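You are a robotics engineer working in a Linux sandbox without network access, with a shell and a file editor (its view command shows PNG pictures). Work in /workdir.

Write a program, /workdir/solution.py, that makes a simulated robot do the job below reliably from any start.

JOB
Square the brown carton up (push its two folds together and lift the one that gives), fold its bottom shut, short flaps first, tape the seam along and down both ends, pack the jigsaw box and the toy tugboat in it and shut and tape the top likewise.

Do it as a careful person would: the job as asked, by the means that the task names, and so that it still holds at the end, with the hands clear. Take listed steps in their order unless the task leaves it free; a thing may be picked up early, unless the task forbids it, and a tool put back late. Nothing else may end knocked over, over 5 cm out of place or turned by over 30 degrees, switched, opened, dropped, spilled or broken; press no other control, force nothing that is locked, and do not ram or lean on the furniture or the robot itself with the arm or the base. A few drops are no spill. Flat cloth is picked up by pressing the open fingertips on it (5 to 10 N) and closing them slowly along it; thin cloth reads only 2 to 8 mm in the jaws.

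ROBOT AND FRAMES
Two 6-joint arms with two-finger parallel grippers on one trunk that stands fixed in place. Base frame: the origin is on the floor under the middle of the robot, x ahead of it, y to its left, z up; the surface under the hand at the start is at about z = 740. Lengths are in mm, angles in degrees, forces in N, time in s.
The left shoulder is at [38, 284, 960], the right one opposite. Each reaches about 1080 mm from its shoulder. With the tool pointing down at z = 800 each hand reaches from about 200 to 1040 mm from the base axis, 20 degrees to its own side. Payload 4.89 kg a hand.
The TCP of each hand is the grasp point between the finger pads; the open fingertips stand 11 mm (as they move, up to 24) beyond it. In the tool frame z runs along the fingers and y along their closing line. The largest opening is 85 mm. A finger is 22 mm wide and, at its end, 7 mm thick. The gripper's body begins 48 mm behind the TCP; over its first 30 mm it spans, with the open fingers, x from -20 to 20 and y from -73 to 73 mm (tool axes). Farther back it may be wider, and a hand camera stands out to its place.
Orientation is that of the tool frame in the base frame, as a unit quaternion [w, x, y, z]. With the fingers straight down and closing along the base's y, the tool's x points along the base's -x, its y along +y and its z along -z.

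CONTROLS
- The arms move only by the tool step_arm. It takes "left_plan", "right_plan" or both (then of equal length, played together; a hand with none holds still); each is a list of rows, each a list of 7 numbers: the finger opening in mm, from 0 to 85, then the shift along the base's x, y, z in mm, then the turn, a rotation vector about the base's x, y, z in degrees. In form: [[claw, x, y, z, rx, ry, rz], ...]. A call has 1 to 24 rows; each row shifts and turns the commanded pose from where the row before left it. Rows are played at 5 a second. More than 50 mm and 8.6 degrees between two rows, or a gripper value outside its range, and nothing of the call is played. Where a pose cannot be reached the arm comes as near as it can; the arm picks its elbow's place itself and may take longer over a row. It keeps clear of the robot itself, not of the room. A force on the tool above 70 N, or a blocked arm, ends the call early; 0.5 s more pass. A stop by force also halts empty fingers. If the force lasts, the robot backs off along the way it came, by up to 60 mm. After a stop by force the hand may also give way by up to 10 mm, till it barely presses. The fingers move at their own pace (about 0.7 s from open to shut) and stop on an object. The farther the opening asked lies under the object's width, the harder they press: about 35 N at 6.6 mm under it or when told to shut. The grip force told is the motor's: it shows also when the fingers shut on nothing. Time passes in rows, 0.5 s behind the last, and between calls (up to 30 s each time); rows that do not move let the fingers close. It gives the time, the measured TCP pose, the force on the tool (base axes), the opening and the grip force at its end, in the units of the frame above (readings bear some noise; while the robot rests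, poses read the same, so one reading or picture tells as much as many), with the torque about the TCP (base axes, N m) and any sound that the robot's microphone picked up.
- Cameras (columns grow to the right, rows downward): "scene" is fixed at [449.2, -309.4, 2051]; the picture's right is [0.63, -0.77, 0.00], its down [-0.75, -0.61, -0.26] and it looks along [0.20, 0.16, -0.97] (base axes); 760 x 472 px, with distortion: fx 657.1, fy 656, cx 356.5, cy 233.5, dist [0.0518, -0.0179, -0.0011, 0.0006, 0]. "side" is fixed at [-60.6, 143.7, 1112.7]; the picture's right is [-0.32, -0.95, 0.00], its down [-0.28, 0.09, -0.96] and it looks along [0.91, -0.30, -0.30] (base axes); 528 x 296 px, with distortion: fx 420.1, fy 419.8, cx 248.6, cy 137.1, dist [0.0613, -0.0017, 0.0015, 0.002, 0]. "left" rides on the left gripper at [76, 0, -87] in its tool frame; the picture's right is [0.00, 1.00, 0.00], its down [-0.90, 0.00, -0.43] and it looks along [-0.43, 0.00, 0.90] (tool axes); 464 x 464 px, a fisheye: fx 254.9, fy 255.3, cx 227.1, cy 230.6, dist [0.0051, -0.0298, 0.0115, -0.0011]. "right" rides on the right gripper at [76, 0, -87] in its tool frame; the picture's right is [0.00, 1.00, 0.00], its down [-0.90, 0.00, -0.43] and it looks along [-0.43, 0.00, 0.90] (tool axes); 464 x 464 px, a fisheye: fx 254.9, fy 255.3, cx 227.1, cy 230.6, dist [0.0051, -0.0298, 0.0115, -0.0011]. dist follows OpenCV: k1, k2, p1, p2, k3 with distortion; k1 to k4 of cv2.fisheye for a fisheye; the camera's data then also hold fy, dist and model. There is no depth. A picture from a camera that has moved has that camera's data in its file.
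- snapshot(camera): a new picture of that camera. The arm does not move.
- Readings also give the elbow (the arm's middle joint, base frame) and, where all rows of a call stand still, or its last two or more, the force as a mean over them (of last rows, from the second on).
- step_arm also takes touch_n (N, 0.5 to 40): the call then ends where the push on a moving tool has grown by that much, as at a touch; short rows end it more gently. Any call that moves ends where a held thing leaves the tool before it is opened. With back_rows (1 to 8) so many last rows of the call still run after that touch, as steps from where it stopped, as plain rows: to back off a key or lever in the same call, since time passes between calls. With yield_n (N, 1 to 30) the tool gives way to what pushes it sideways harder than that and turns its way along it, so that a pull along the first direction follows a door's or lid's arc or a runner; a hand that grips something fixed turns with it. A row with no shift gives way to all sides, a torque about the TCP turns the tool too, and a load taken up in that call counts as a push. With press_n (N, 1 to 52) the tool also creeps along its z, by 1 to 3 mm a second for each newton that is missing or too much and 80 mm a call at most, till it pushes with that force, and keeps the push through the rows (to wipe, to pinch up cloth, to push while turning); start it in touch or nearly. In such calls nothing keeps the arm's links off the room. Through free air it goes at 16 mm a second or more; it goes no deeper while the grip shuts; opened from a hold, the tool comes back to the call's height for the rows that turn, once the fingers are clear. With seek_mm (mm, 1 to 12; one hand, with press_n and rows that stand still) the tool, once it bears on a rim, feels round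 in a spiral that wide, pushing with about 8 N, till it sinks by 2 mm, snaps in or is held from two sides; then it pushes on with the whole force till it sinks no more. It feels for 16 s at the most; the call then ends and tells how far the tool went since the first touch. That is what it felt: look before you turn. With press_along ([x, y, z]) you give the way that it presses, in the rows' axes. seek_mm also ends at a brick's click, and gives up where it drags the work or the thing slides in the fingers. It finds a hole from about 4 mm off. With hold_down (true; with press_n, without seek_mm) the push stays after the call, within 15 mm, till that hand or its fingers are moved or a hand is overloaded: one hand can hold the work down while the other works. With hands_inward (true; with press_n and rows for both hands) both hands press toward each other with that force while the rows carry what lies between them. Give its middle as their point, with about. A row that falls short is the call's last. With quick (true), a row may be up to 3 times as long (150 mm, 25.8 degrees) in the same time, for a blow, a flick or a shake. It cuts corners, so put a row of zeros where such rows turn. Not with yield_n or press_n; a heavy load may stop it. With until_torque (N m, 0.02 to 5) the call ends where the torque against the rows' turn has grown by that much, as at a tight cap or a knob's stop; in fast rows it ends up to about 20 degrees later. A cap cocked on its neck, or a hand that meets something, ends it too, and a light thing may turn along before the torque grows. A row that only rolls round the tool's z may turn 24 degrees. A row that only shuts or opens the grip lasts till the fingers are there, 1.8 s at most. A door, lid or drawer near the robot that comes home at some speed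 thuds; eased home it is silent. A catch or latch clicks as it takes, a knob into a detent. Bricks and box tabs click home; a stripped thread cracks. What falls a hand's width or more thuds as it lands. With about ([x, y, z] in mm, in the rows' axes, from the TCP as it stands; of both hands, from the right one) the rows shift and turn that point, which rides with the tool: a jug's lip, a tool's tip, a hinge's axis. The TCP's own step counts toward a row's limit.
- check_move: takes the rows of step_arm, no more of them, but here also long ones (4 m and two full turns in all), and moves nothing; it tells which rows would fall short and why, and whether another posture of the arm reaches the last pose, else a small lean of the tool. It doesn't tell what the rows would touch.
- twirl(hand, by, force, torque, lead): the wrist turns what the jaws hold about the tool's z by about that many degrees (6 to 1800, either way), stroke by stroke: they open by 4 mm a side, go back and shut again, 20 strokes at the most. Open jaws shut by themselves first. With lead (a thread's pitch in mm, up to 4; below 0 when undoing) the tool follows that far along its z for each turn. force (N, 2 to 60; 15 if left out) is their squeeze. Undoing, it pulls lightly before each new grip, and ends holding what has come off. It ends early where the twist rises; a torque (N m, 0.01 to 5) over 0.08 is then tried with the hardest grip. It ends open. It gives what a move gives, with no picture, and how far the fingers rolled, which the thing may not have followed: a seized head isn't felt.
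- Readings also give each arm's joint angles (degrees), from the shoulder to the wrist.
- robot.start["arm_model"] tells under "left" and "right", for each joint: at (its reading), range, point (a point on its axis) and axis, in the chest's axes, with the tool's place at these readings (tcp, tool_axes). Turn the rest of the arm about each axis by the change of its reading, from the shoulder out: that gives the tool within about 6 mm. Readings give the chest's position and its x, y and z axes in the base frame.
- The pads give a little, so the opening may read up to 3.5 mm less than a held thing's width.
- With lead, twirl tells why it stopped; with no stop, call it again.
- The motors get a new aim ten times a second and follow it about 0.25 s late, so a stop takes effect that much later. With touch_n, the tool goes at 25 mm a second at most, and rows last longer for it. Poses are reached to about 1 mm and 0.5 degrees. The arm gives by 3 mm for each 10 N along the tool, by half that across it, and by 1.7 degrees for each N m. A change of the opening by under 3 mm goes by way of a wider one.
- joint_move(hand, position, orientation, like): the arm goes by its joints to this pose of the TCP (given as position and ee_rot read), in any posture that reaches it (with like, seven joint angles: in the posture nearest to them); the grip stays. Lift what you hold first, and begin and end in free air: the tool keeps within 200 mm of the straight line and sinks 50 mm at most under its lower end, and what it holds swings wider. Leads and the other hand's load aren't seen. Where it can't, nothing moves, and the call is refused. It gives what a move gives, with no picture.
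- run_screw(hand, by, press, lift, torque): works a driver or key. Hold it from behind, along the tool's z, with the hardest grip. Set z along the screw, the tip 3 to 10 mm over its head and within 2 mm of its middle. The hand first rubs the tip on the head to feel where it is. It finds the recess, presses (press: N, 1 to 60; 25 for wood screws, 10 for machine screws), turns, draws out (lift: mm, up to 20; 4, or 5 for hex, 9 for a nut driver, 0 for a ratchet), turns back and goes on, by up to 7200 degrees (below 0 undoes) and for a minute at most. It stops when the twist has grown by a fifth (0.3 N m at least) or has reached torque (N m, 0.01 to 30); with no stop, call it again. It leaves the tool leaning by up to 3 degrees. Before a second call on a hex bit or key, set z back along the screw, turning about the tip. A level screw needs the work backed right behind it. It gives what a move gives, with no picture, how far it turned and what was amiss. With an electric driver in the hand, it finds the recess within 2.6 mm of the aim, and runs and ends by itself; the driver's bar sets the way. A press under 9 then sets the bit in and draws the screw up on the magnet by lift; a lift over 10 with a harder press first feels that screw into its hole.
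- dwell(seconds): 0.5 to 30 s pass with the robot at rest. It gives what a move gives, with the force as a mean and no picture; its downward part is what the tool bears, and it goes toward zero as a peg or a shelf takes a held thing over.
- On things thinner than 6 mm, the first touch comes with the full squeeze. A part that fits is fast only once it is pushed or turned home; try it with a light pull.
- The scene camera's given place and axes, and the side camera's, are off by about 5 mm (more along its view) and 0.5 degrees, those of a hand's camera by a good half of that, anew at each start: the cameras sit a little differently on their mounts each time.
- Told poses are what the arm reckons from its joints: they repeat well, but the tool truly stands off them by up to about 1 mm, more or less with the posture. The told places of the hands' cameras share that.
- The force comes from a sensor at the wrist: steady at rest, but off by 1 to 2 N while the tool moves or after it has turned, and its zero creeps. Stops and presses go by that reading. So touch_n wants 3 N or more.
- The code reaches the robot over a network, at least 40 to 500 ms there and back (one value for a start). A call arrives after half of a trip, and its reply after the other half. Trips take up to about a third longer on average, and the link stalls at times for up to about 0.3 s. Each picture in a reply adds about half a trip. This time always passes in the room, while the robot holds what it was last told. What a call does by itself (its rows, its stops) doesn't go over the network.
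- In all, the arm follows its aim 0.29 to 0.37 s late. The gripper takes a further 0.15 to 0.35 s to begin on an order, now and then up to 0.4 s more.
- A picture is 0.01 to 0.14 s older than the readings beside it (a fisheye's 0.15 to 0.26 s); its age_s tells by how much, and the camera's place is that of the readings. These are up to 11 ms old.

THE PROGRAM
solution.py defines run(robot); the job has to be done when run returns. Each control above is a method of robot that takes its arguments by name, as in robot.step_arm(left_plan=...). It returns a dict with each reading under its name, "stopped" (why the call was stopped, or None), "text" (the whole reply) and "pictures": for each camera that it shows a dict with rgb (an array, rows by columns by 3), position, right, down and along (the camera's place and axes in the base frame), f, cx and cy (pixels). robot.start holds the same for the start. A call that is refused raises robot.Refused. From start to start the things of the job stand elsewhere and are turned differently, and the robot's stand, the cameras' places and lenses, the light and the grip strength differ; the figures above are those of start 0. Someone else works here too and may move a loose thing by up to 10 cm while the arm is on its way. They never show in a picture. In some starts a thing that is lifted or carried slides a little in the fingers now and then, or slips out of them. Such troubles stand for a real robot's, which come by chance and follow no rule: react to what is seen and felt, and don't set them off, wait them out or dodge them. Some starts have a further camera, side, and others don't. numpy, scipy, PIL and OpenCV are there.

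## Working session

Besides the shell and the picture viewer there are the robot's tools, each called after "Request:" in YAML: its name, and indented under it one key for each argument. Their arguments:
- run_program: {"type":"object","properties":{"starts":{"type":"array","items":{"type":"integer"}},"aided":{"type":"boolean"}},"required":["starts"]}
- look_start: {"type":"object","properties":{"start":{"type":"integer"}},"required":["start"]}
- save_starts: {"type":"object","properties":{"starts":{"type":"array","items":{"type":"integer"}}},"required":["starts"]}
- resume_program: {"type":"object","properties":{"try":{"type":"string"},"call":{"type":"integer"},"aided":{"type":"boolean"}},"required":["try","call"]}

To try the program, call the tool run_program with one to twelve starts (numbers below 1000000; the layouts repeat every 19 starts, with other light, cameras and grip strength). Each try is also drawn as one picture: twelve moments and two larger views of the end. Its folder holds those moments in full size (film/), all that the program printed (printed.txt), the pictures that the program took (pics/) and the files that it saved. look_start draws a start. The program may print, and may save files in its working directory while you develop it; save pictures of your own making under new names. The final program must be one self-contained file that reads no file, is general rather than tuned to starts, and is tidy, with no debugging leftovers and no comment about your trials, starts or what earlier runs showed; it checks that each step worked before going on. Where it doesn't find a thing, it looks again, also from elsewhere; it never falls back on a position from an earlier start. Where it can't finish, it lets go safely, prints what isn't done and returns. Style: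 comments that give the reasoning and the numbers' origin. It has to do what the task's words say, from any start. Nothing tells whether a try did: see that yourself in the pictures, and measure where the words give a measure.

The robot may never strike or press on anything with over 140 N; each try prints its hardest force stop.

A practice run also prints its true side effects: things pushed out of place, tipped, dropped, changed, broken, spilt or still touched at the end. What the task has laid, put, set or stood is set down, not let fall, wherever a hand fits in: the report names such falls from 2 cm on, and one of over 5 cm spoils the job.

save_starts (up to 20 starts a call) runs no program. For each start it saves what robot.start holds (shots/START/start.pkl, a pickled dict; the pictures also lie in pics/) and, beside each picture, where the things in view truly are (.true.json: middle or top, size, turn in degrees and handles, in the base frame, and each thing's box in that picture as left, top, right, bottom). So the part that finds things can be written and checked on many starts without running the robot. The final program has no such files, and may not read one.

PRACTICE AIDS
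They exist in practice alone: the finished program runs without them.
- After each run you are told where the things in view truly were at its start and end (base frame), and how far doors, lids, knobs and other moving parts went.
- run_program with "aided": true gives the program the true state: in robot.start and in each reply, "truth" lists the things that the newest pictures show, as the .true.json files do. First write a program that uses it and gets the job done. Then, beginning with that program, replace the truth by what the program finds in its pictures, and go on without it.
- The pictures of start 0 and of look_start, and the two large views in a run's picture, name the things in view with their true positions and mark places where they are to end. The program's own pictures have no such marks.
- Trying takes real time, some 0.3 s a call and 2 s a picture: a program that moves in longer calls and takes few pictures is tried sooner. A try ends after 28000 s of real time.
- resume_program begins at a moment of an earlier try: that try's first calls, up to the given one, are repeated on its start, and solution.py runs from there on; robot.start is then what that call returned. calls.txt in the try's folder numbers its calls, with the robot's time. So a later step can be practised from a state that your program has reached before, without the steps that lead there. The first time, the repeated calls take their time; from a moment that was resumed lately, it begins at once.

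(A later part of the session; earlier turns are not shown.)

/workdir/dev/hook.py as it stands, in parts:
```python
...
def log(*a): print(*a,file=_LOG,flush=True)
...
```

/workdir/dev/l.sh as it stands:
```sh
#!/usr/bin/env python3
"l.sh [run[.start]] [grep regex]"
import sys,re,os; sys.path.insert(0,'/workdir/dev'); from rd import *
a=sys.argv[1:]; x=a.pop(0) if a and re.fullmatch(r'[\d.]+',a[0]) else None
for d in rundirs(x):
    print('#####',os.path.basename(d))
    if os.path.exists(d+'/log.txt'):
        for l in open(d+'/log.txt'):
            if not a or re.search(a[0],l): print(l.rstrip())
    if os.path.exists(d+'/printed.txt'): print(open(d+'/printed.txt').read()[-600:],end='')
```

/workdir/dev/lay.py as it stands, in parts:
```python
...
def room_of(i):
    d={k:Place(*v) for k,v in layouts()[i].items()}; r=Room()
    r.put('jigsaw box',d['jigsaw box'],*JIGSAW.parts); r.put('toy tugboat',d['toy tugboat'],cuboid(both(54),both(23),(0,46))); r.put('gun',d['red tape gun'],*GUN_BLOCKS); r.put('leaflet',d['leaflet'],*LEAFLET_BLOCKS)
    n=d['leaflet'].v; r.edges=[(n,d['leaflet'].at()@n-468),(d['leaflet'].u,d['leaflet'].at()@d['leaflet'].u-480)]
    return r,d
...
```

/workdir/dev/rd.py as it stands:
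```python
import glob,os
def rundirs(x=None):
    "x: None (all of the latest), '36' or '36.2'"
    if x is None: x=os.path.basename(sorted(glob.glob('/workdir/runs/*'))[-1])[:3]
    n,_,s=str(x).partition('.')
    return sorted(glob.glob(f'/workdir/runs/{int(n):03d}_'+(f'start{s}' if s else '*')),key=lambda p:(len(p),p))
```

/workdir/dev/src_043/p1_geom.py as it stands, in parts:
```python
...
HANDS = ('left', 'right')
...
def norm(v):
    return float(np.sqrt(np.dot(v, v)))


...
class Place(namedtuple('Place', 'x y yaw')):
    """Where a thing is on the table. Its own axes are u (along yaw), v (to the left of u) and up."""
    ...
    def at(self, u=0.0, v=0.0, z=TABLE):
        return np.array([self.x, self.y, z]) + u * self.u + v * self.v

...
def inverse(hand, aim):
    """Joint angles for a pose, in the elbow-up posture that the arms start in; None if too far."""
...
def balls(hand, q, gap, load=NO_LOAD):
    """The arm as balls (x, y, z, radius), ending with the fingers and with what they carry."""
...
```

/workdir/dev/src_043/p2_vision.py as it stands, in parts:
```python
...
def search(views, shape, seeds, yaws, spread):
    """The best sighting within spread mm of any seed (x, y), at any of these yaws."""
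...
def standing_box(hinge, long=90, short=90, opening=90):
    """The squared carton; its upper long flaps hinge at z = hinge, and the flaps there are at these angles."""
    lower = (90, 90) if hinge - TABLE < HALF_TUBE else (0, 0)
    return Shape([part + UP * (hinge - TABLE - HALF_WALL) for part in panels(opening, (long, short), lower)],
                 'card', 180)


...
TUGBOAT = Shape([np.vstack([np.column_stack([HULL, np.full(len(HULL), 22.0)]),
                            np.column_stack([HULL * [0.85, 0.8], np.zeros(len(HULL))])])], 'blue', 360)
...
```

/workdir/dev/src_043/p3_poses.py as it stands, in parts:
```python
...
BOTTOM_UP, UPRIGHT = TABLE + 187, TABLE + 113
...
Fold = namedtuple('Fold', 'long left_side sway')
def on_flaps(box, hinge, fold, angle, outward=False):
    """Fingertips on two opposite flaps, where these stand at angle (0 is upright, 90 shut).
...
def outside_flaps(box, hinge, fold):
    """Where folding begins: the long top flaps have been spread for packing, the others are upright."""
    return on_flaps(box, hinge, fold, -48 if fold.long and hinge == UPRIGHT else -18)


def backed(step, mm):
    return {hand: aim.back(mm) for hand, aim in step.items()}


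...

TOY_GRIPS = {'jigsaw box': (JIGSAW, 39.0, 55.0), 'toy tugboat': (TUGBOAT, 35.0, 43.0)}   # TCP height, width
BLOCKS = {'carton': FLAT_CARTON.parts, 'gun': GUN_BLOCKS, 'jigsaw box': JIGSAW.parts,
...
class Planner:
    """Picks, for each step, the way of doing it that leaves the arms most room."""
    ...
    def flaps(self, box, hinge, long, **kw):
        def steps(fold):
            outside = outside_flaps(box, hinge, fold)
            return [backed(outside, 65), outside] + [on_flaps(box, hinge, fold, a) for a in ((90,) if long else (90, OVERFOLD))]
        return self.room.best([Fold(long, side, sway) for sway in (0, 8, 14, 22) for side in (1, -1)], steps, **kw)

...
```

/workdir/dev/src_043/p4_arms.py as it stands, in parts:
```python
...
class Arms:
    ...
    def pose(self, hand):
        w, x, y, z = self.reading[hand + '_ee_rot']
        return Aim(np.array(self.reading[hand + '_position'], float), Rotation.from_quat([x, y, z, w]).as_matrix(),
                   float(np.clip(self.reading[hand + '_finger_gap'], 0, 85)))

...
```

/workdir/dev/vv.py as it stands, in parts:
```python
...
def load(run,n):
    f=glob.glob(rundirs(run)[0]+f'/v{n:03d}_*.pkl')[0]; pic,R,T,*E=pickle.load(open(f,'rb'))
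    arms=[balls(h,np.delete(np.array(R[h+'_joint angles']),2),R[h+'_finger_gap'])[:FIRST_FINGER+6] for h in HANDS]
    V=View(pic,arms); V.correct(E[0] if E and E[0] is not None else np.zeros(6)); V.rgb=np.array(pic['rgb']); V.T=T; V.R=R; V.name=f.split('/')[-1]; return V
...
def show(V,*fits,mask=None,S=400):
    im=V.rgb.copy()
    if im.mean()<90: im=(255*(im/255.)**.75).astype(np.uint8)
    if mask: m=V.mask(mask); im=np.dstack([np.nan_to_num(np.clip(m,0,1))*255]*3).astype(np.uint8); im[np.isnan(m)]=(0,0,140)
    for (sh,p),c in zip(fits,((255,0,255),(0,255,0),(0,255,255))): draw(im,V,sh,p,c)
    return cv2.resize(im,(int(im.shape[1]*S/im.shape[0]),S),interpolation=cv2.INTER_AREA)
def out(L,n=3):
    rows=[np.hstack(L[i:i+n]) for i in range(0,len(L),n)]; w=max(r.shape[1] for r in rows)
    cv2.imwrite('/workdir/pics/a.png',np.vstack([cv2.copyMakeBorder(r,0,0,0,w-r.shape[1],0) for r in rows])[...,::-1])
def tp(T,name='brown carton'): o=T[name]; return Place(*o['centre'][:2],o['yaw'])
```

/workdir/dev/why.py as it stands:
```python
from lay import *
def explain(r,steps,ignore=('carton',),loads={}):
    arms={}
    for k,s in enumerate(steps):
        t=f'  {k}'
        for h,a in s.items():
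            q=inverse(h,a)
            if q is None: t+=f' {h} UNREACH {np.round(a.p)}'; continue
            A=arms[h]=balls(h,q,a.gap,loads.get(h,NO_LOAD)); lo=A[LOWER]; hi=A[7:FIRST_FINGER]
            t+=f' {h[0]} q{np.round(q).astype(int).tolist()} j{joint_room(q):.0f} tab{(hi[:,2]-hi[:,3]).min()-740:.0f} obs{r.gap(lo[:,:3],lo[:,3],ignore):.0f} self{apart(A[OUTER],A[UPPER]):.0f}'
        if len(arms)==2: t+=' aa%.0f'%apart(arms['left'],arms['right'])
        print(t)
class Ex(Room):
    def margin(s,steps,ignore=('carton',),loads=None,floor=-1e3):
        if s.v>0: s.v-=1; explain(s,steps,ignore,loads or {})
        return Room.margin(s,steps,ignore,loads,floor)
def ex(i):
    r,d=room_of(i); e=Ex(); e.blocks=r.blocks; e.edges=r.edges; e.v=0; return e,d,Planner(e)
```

View /workdir/runs/043_start20/film.png

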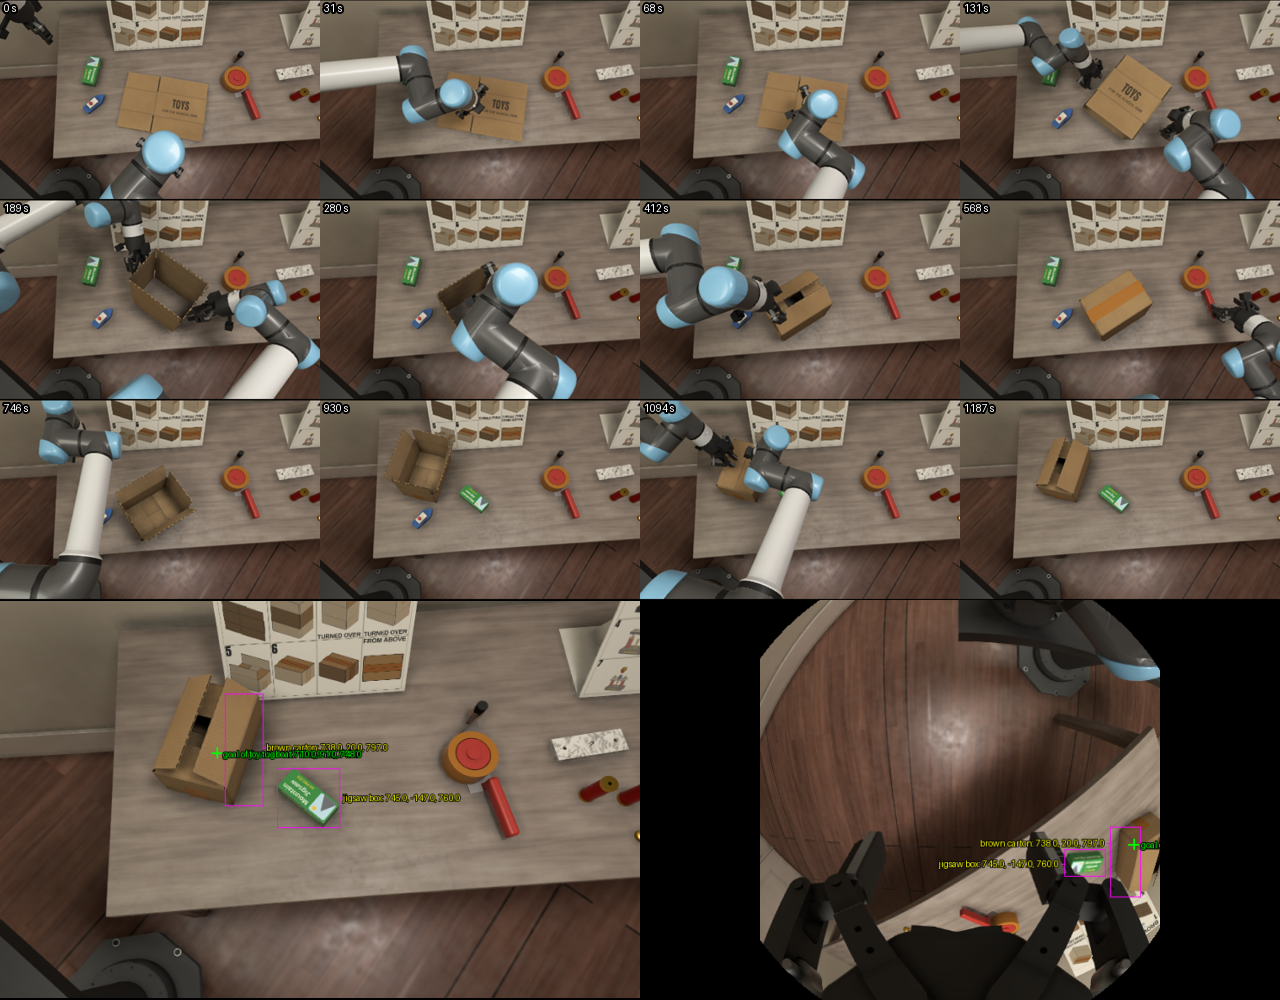

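```bash
cd /workdir/dev; cat > t4.py <<'E'
from vv import *
import re
L=[]
for s in (20,19,23,26):
    t=open(rundirs(f'43.{s}')[0]+'/log.txt').read()
    t=t[t.index('== 10'):]
    m=re.search(r'check#(\d+) carton True m\S+ s\S+ \[(\S+)\]',t); n=int(m[1]); V=load(f'43.{s}',n); h=V.name[5:-4]; R=V.R
    B=Place(*map(float,m[2].split(',')))
    o=V.T.get('jigsaw box'); p=np.array(R[h+'_position']); w,x,y,z=R[h+'_ee_rot']; M=Rotation.from_quat([x,y,z,w]).as_matrix()
    print(s,np.round((np.array(o['centre'])-p)@M),o['yaw'],o.get('tilt'),'box',B,'tcp in box',np.round([(p-B.at())@B.u,(p-B.at())@B.v]),'x.v',round(M[:,0]@B.v))
    L.append(show(V,(standing_box(UPRIGHT,-24,0),B),S=400))
out(L,4)
E
python3 t4.py; ./l.sh 43.6 | sed -n '/== 11/,$p' | cut -c1-170 | head -24
```

```text
20 [10. -0. 42.] 69.0 22 box Place(x=698.0, y=-182.0, yaw=-21.0) tcp in box [ 23. -17.] x.v 1
19 [13. -0. 20.] 69.0 0 box Place(x=682.0, y=-108.0, yaw=-21.0) tcp in box [ 25. -17.] x.v 1
23 [15.  0. 20.] 69.0 0 box Place(x=681.0, y=-49.0, yaw=-21.0) tcp in box [ 24. -17.] x.v 1
26 [17.  0. 20.] 70.0 0 box Place(x=640.0, y=-69.0, yaw=-20.0) tcp in box [ 25. -16.] x.v 1
== 11 pack the toy tugboat call 257 t=810 real=1028 C[585,-113,797] y170 t90 Kb=90 Kt=-22 Fb=90 Ft=-22 Lb=90 W=89 Rb=91
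  check#261 toy tugboat True m0.99 s1.00 [469,191,206] err[-3.8,-2.6,0.2]
  confirm#264 1.00/0.94
   !266 stopped in row 5 (left hand): the held thing left the tool
  FAIL#266 Failed('the left hand lost what it held') move:1211 < nudge:1220 < pick_up:1563 < pack:1953 C[585,-113,797] y170 t90 Kb=90 Kt=-22 Fb=90 Ft=-22 Lb=90 W=89 Rb=91
  let go C[585,-113,797] y170 t90 Kb=90 Kt=-22 Fb=90 Ft=-22 Lb=90 W=89 Rb=91
== 11 pack the toy tugboat call 271 t=845 real=1057 C[585,-113,797] y170 t90 Kb=90 Kt=-22 Fb=90 Ft=-22 Lb=90 W=89 Rb=91
  toy area 0
  check#278 toy tugboat False m0.34 s1.00 [469,191,206] err[42.2,-28.6,-14.8]
  find#288 toy tugboat [432,219,219]
  check#291 toy tugboat False m0.93 s1.00 [432,219,219] err[4.5,-1.0,-1.8]
  find#301 toy tugboat [431,219,219]
  check#304 toy tugboat False m0.93 s1.00 [431,219,219] err[4.5,-1.1,-2.2]
  find#314 toy tugboat [431,219,219]
  check#317 toy tugboat False m0.93 s1.00 [431,219,219] err[4.4,-1.1,-1.7]
  find#327 toy tugboat [431,219,219]
  FAIL#327 Failed("can't get a good look at the toy tugboat") approach:1445 < reach_for:1547 < pick_up:1559 < pack:1953 C[585,-113,797] y170 t90 Kb=90 Kt=-22 Fb=90 Ft=-22
  let go C[585,-113,797] y170 t90 Kb=90 Kt=-22 Fb=90 Ft=-22 Lb=90 W=89 Rb=91
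== 11 pack the toy tugboat call 330 t=1052 real=1235 C[585,-113,797] y170 t90 Kb=90 Kt=-22 Fb=90 Ft=-22 Lb=90 W=89 Rb=91
  toy area 0
  check#337 toy tugboat False m0.92 s1.00 [431,219,219] err[4.1,-1.1,-2.0]
  find#347 toy tugboat [431,220,219]
  check#350 toy tugboat False m0.93 s1.00 [431,220,219] err[4.4,-0.2,-1.9]
  find#360 toy tugboat [431,219,219]
```

View /workdir/pics/a.png

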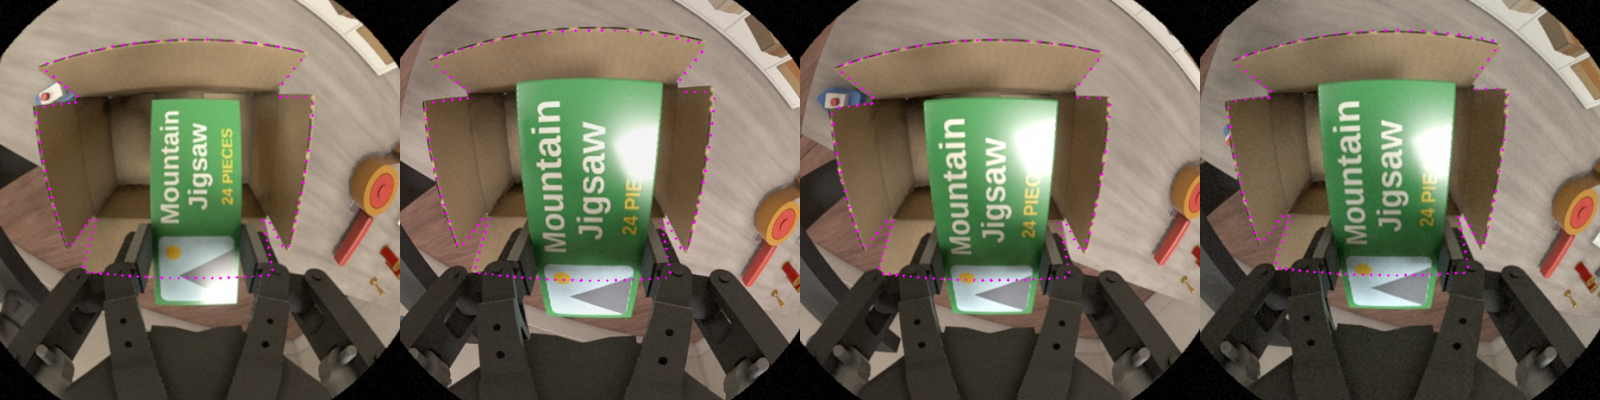

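```bash
cd /workdir/dev; cat > t4.py <<'E'
from vv import *
L=[]
for n in (261,264,291):
    V=load('43.6',n); o=V.T['toy tugboat']; print(n,{k:o[k] for k in o if k in('centre','size','yaw','tilt')})
    L.append(show(V,(TUGBOAT,tp(V.T,'toy tugboat')),S=464))
out(L,4)
E
python3 t4.py; sed -n 264,267p ../runs/043_start6/calls.txt
```

```text
261 {'centre': [473.0, 194.0, 763.0], 'size': [107.0, 45.0, 46.0], 'yaw': -154.0, 'tilt': 0}
264 {'centre': [473.0, 194.0, 763.0], 'size': [107.0, 45.0, 46.0], 'yaw': -154.0, 'tilt': 0}
291 {'centre': [427.0, 220.0, 762.0], 'size': [107.0, 45.0, 46.0], 'yaw': -139.0, 'tilt': 90}
264 828.0 s snapshot
265 830.1 s step_arm
266 832.5 s step_arm
267 833.7 s dwell
```

View /workdir/pics/a.png

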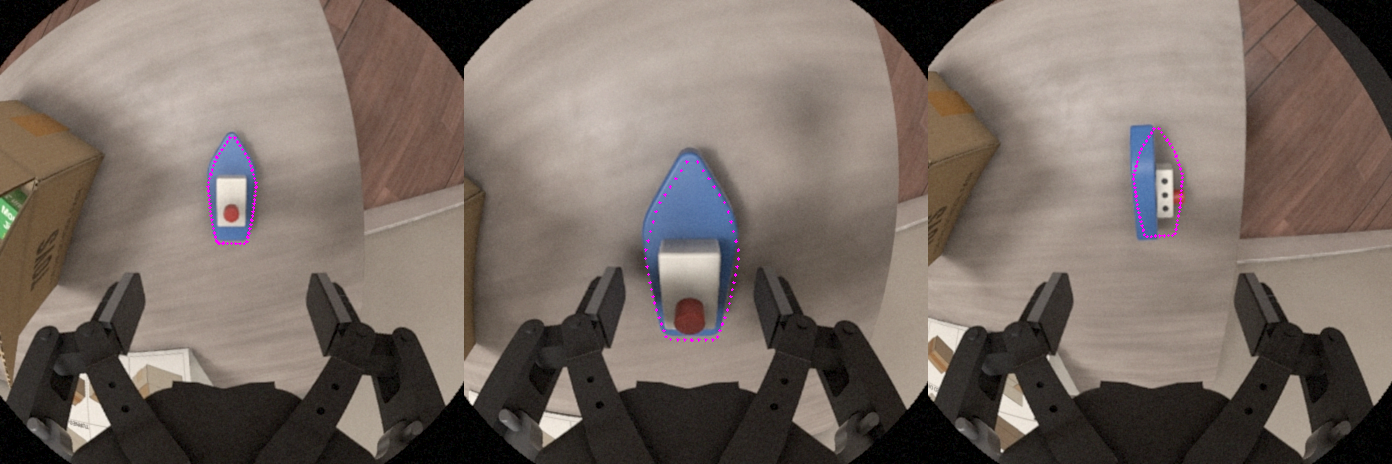

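```bash
cd /workdir/dev; ./l.sh 43 'roller 1' | grep -o '\-106,12.*' | cut -c1-190; ./l.sh 43.27 | sed -n '/== 3/,$p' | cut -c1-220 | head -24; ./l.sh 43.27 'spot|edges'
```

```text
-106,12:-0.3,7.2e1,4 -126,-3:-1.9,0.0e1,4 -126,-9:-3.7,-0.1e1,4 -126,-28:-4.2,0.3e1,4 -126,-56:-5.7,-0.6e1,4 -171,-56:-0.8,-0.1e1,4
-106,12:0.7,6.8e0,0 -126,-3:-0.6,-1.5e0,0 -126,-9:-3.3,-0.2e0,0 -126,-28:-3.6,-1.7e1,0 -126,-28:-4.3,-1.1e2,0 -126,-56:-6.7,-0.9e3,0 -171,-56:1.0,-1.7e2,0
-106,12:0.3,8.3e-2,1 -126,-3:-0.9,-1.4e-2,2 -126,-9:-3.4,-2.1e-2,2 -126,-28:-4.4,-0.5e-1,2 -126,-56:-5.1,-0.2e-1,2 -171,-56:-0.7,-1.9e-1,2
-106,12:0.7,7.4e2,2 -126,-3:-0.3,0.9e2,2 -126,-9:-4.2,0.5e2,2 -126,-28:-3.8,1.1e2,2 -126,-28:-5.0,0.9e3,2 -126,-56:-5.7,1.9e3,2 -171,-56:0.7,0.0e3,2
-106,12:1.8,7.7e0,4 -126,-3:-1.6,1.9e0,4 -126,-9:-3.9,1.1e0,4 -126,-28:-3.9,2.0e0,4 -126,-28:-4.0,1.0e1,4 -126,-56:-5.0,1.7e2,4 -171,-56:1.3,0.7e2,4
-106,12:0.7,7.0e0,1 -126,-3:0.2,0.4e0,1 -126,-9:-2.6,-0.2e0,1 -126,-9:-3.4,0.8e1,1 -126,-28:-4.1,1.0e2,1 -126,-56:-5.1,1.1e3,1 -171,-56:-0.0,-0.1e3,1
-106,12:1.2,7.7e5,4 -126,-3:-0.5,14.3e5,4 -126,-9:-1.9,17.9e5,4 -126,-9:-1.1,16.7e7,4 -126,-9:-1.6,17.4e10,4 -126,-9:-1.9,17.2e12,4
-106,12:0.6,7.9e2,3 -126,-3:0.4,0.9e2,3 -126,-9:-3.9,-0.5e2,3 -126,-28:-2.6,-0.1e2,3 -126,-28:-4.0,0.0e4,3 -126,-56:-5.0,1.8e5,3 -171,-56:0.8,-0.2e5,3
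-106,12:1.3,8.6e2,4 -126,-3:-2.2,2.0e2,4 -126,-9:-4.4,1.8e2,4 -126,-28:-4.9,1.2e2,4 -126,-56:-4.3,0.8e2,4 -171,-56:1.0,0.9e2,4
-106,12:1.4,8.8e0,4 -126,-3:-0.2,1.4e0,5 -126,-9:-3.7,1.0e0,5 -126,-28:-4.4,1.5e1,5 -126,-56:-4.1,1.3e1,5 -171,-56:0.6,0.3e2,5
-106,12:0.9,8.0e1,3 -126,-3:0.3,0.8e1,3 -126,-9:-3.6,1.0e1,3 -126,-28:-3.6,0.4e2,3 -126,-28:-5.2,1.1e3,3 -126,-56:-5.4,1.6e3,3 -171,-56:0.4,0.5e3,3
== 3 set it straight call 82 t=260 real=365 C[760,-137,742] y-75 t0 W=89
  check#90 carton True m0.83 s1.00 [768,-158,-75] err[1.8,-0.6,-0.5] C[692,-177,871] y-74 t90 W=89
  check#96 carton True m0.87 s0.66 [768,-157,-74] err[1.9,0.3,-0.5] C[692,-177,871] y-74 t90 W=89
  check#110 carton True m0.87 s0.99 [730,-207,-14] err[0.2,1.9,-1.5] C[711,-283,871] y-13 t90 W=89
== 4 fold the short bottom flaps call 110 t=360 real=476 C[711,-283,871] y-13 t90 W=89
  check#116 carton True m0.96 s0.54 [730,-207,-14] err[0.2,1.9,-1.3] C[711,-283,871] y-13 t90 W=89
   !118 the left wrist leant on something, up to 79 N | hardest press of base, trunk or arm so far: 79 N | stopped in row 15 (right hand): the arm was blocked
  FAIL#118 Failed('an arm was stopped: the arm was blocked (forearm on the other arm)') move:1214 < fold_short_flaps:1744 C[710,-286,871] y-13 t90 Ft=2 Lb=79 W=89 Rb=80
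   !119 hardest press of base, trunk or arm so far: 79 N
   !120 hardest press of base, trunk or arm so far: 79 N
   !121 hardest press of base, trunk or arm so far: 79 N
   !122 hardest press of base, trunk or arm so far: 79 N
   !123 hardest press of base, trunk or arm so far: 79 N
   !124 hardest press of base, trunk or arm so far: 79 N
  let go C[708,-286,871] y-13 t90 Ft=2 Lb=44 W=88 Rb=43
== 4 fold the short bottom flaps call 124 t=413 real=532 C[708,-286,871] y-13 t90 Ft=2 Lb=44 W=88 Rb=43
   !125 hardest press of base, trunk or arm so far: 79 N
   !126 hardest press of base, trunk or arm so far: 79 N
   !127 hardest press of base, trunk or arm so far: 79 N
   !128 hardest press of base, trunk or arm so far: 79 N
  check#130 carton True m0.88 s0.55 [728,-210,-13] err[0.0,2.0,0.4] C[708,-286,871] y-13 t90 Ft=2 Lb=44 W=88 Rb=43
   !131 hardest press of base, trunk or arm so far: 79 N
   !132 hardest press of base, trunk or arm so far: 79 N
   !133 hardest press of base, trunk or arm so far: 79 N
##### 043_start27
  edges [(-4, 641), (-93, -282)] leaflet [1208,-276,784] true [1194,-271,873] shift [-22,-6,0]
  spot [730,-206,-15] landing [758,-132,-75]
d the short bottom flaps: an arm was stopped: the arm was blocked (forearm on the other arm).
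Trouble while trying to fold the short bottom flaps: an arm was stopped: it would not go all the way.
Trouble while trying to fold the short bottom flaps: an arm was stopped: it would not go all the way.
Not done: fold the short bottom flaps; fold the long bottom flaps; tape the bottom; tip the carton on its side; tip it upright; spread its top flaps; pack the jigsaw box; pack the toy tugboat; fold the short top flaps; fold the long top flaps; tape the top; put the tape gun back; take the hands away.
```

```bash
cd /workdir/dev; ./l.sh 43.27 '!' | grep -v '^   ![0-9]* hardest press of base, trunk or arm so far: 79 N$' | cut -c1-200 | head; cat > t8.py <<'E'
from why import *
for i,B in ((8,Place(730,-207,-14)),(8,Place(728,-210,-13)),(0,Place(680,-114,-20)),(1,Place(699,-182,-20)),(6,Place(600,-37,-10)),(16,Place(640,-17,-8))):
    r,d=room_of(i); P=Planner(r); m,f=P.flaps(B,BOTTOM_UP,False); print(i,B,round(m),f)
    s=''
    for a in (-18,0,40,60,80,90,110,130,154):
        st=on_flaps(B,BOTTOM_UP,f,a); A={h:balls(h,inverse(h,st[h]),25) for h in HANDS}
        D=np.linalg.norm(A['left'][:,None,:3]-A['right'][None,:,:3],axis=2)-A['left'][:,None,3]-A['right'][None,:,3]; k=np.unravel_index(D.argmin(),D.shape)
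        s+=f' {a}:{D.min():.0f}{tuple(map(int,k))}'
    print(s)
r,d=room_of(8); B=Place(730,-207,-14)
for sway in (0,8,14,22):
  for side in (1,-1):
    f=Fold(False,side,sway); print(f); explain(r,[backed(outside_flaps(B,BOTTOM_UP,f),65),on_flaps(B,BOTTOM_UP,f,90),on_flaps(B,BOTTOM_UP,f,154)])
E
python3 t8.py | cut -c1-200
```

```text
##### 043_start27
   !118 the left wrist leant on something, up to 79 N | hardest press of base, trunk or arm so far: 79 N | stopped in row 15 (right hand): the arm was blocked
   !153 right hand out of reach, approached as far as the arm can: row 12 (row 12: the arm would meet the other arm; short by 6.0 mm and 0.0 degrees) | hardes
   !188 right hand out of reach, approached as far as the arm can: row 12 (row 12: the arm would meet the other arm; short by 6.0 mm and 0.0 degrees) | hardes
d the short bottom flaps: an arm was stopped: the arm was blocked (forearm on the other arm).
Trouble while trying to fold the short bottom flaps: an arm was stopped: it would not go all the way.
Trouble while trying to fold the short bottom flaps: an arm was stopped: it would not go all the way.
Not done: fold the short bottom flaps; fold the long bottom flaps; tape the bottom; tip the carton on its side; tip it upright; spread its top flaps; pack the jigsaw box; pack the toy tugboat; fold th
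8 Place(x=730, y=-207, yaw=-14) 7 Fold(long=False, left_side=-1, sway=8)
 -18:86(14, 5) 0:101(13, 5) 40:34(16, 13) 60:15(15, 13) 80:-0(15, 13) 90:-3(15, 13) 110:-4(15, 13) 130:-0(15, 13) 154:20(15, 13)
8 Place(x=728, y=-210, yaw=-13) 3 Fold(long=False, left_side=-1, sway=8)
 -18:82(14, 5) 0:97(13, 5) 40:33(15, 13) 60:14(15, 13) 80:-2(15, 13) 90:-4(15, 13) 110:-5(15, 13) 130:-2(15, 13) 154:19(15, 13)
0 Place(x=680, y=-114, yaw=-20) 61 Fold(long=False, left_side=-1, sway=8)
 -18:150(16, 13) 0:118(16, 13) 40:49(16, 13) 60:31(15, 13) 80:17(15, 13) 90:15(15, 13) 110:14(15, 13) 130:17(15, 13) 154:35(16, 13)
1 Place(x=699, y=-182, yaw=-20) 36 Fold(long=False, left_side=-1, sway=8)
 -18:125(14, 5) 0:112(16, 13) 40:42(16, 13) 60:24(15, 13) 80:9(15, 13) 90:7(15, 13) 110:6(15, 13) 130:9(15, 13) 154:28(16, 13)
6 Place(x=600, y=-37, yaw=-10) 53 Fold(long=False, left_side=-1, sway=0)
 -18:127(15, 5) 0:144(16, 13) 40:72(15, 13) 60:53(15, 13) 80:39(15, 13) 90:37(15, 13) 110:35(15, 13) 130:39(15, 13) 154:58(15, 13)
16 Place(x=640, y=-17, yaw=-8) 45 Fold(long=False, left_side=-1, sway=8)
 -18:139(15, 5) 0:114(16, 13) 40:45(16, 13) 60:27(15, 13) 80:13(15, 13) 90:11(15, 13) 110:9(15, 13) 130:13(15, 13) 154:32(16, 13)
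Fold(long=False, left_side=1, sway=0)
  0 left UNREACH [ 879. -244. 1060.] r q[14, 8, 96, 111, 94, 28] j182 tab362 obs399 self290
  1 left UNREACH [ 797. -224.  948.] r q[10, 22, 96, 125, 93, 24] j183 tab250 obs312 self291
  2 left UNREACH [ 808. -227.  901.] r q[11, 24, 101, 132, 93, 24] j169 tab204 obs293 self283
Fold(long=False, left_side=-1, sway=0)
  0 l q[40, 37, 55, 99, 93, 26] j132 tab362 obs399 self345 right UNREACH [ 879. -244. 1060.]
  1 l q[37, 51, 47, 105, 93, 23] j95 tab250 obs312 self353 r q[4, 44, 56, 92, 88, -162] j39 tab250 obs257 self344 aa24
  2 l q[38, 51, 54, 112, 93, 23] j128 tab204 obs293 self346 r q[4, 47, 57, 96, 88, -162] j38 tab204 obs230 self342 aa47
Fold(long=False, left_side=1, sway=8)
  0 left UNREACH [ 867. -241. 1062.] r q[14, 7, 98, 114, 95, 28] j177 tab361 obs400 self287
  1 left UNREACH [ 794. -223.  947.] r q[10, 21, 97, 127, 94, 24] j179 tab250 obs313 self288
  2 left UNREACH [ 806. -226.  901.] r q[11, 23, 102, 134, 94, 25] j165 tab203 obs294 self281
Fold(long=False, left_side=-1, sway=8)
  0 l q[40, 36, 58, 102, 94, 26] j147 tab361 obs400 self341 r q[3, 51, 27, 78, 90, -163] j30 tab365 obs251 self367 aa85
  1 l q[38, 50, 49, 108, 94, 23] j107 tab250 obs313 self350 r q[5, 39, 66, 105, 90, -161] j42 tab250 obs275 self332 aa-3
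  2 l q[38, 50, 56, 115, 94, 24] j140 tab203 obs294 self343 r q[5, 43, 66, 109, 90, -161] j41 tab204 obs248 self331 aa20
Fold(long=False, left_side=1, sway=14)
  0 left UNREACH [ 858. -239. 1063.] r q[15, 6, 99, 116, 96, 28] j173 tab360 obs400 self285
  1 left UNREACH [ 792. -222.  948.] r q[11, 21, 99, 130, 95, 24] j175 tab250 obs313 self287
  2 left UNREACH [ 804. -225.  901.] r q[11, 23, 103, 137, 95, 25] j162 tab203 obs294 self280
Fold(long=False, left_side=-1, sway=14)
  0 l q[41, 35, 60, 105, 95, 26] j159 tab360 obs400 self339 r q[4, 44, 42, 92, 92, -162] j38 tab365 obs271 self356 aa96
  1 l q[38, 49, 51, 111, 95, 23] j116 tab250 obs313 self348 r q[6, 36, 72, 114, 92, -161] j43 tab250 obs290 self324 aa-21
  2 l q[38, 49, 58, 118, 95, 24] j149 tab203 obs294 self341 r q[5, 40, 73, 119, 92, -161] j42 tab204 obs261 self323 aa-2
Fold(long=False, left_side=1, sway=22)
  0 left UNREACH [ 846. -236. 1062.] r q[15, 5, 101, 118, 97, 29] j167 tab358 obs400 self283
  1 left UNREACH [ 789. -222.  949.] r q[11, 20, 100, 132, 96, 25] j171 tab250 obs313 self284
  2 left UNREACH [ 802. -225.  900.] r q[12, 23, 105, 139, 96, 25] j157 tab202 obs295 self278
Fold(long=False, left_side=-1, sway=22)
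  0 l q[41, 34, 63, 108, 96, 26] j174 tab358 obs400 self336 r q[5, 37, 57, 107, 95, -162] j40 tab363 obs298 self342 aa86
  1 l q[38, 48, 54, 114, 95, 23] j128 tab250 obs313 self345 r q[7, 33, 80, 126, 95, -160] j45 tab250 obs309 self314 aa-46
  2 l q[38, 49, 60, 121, 96, 24] j160 tab202 obs295 self339 r q[6, 38, 80, 131, 95, -160] j44 tab201 obs279 self313 aa-29
```

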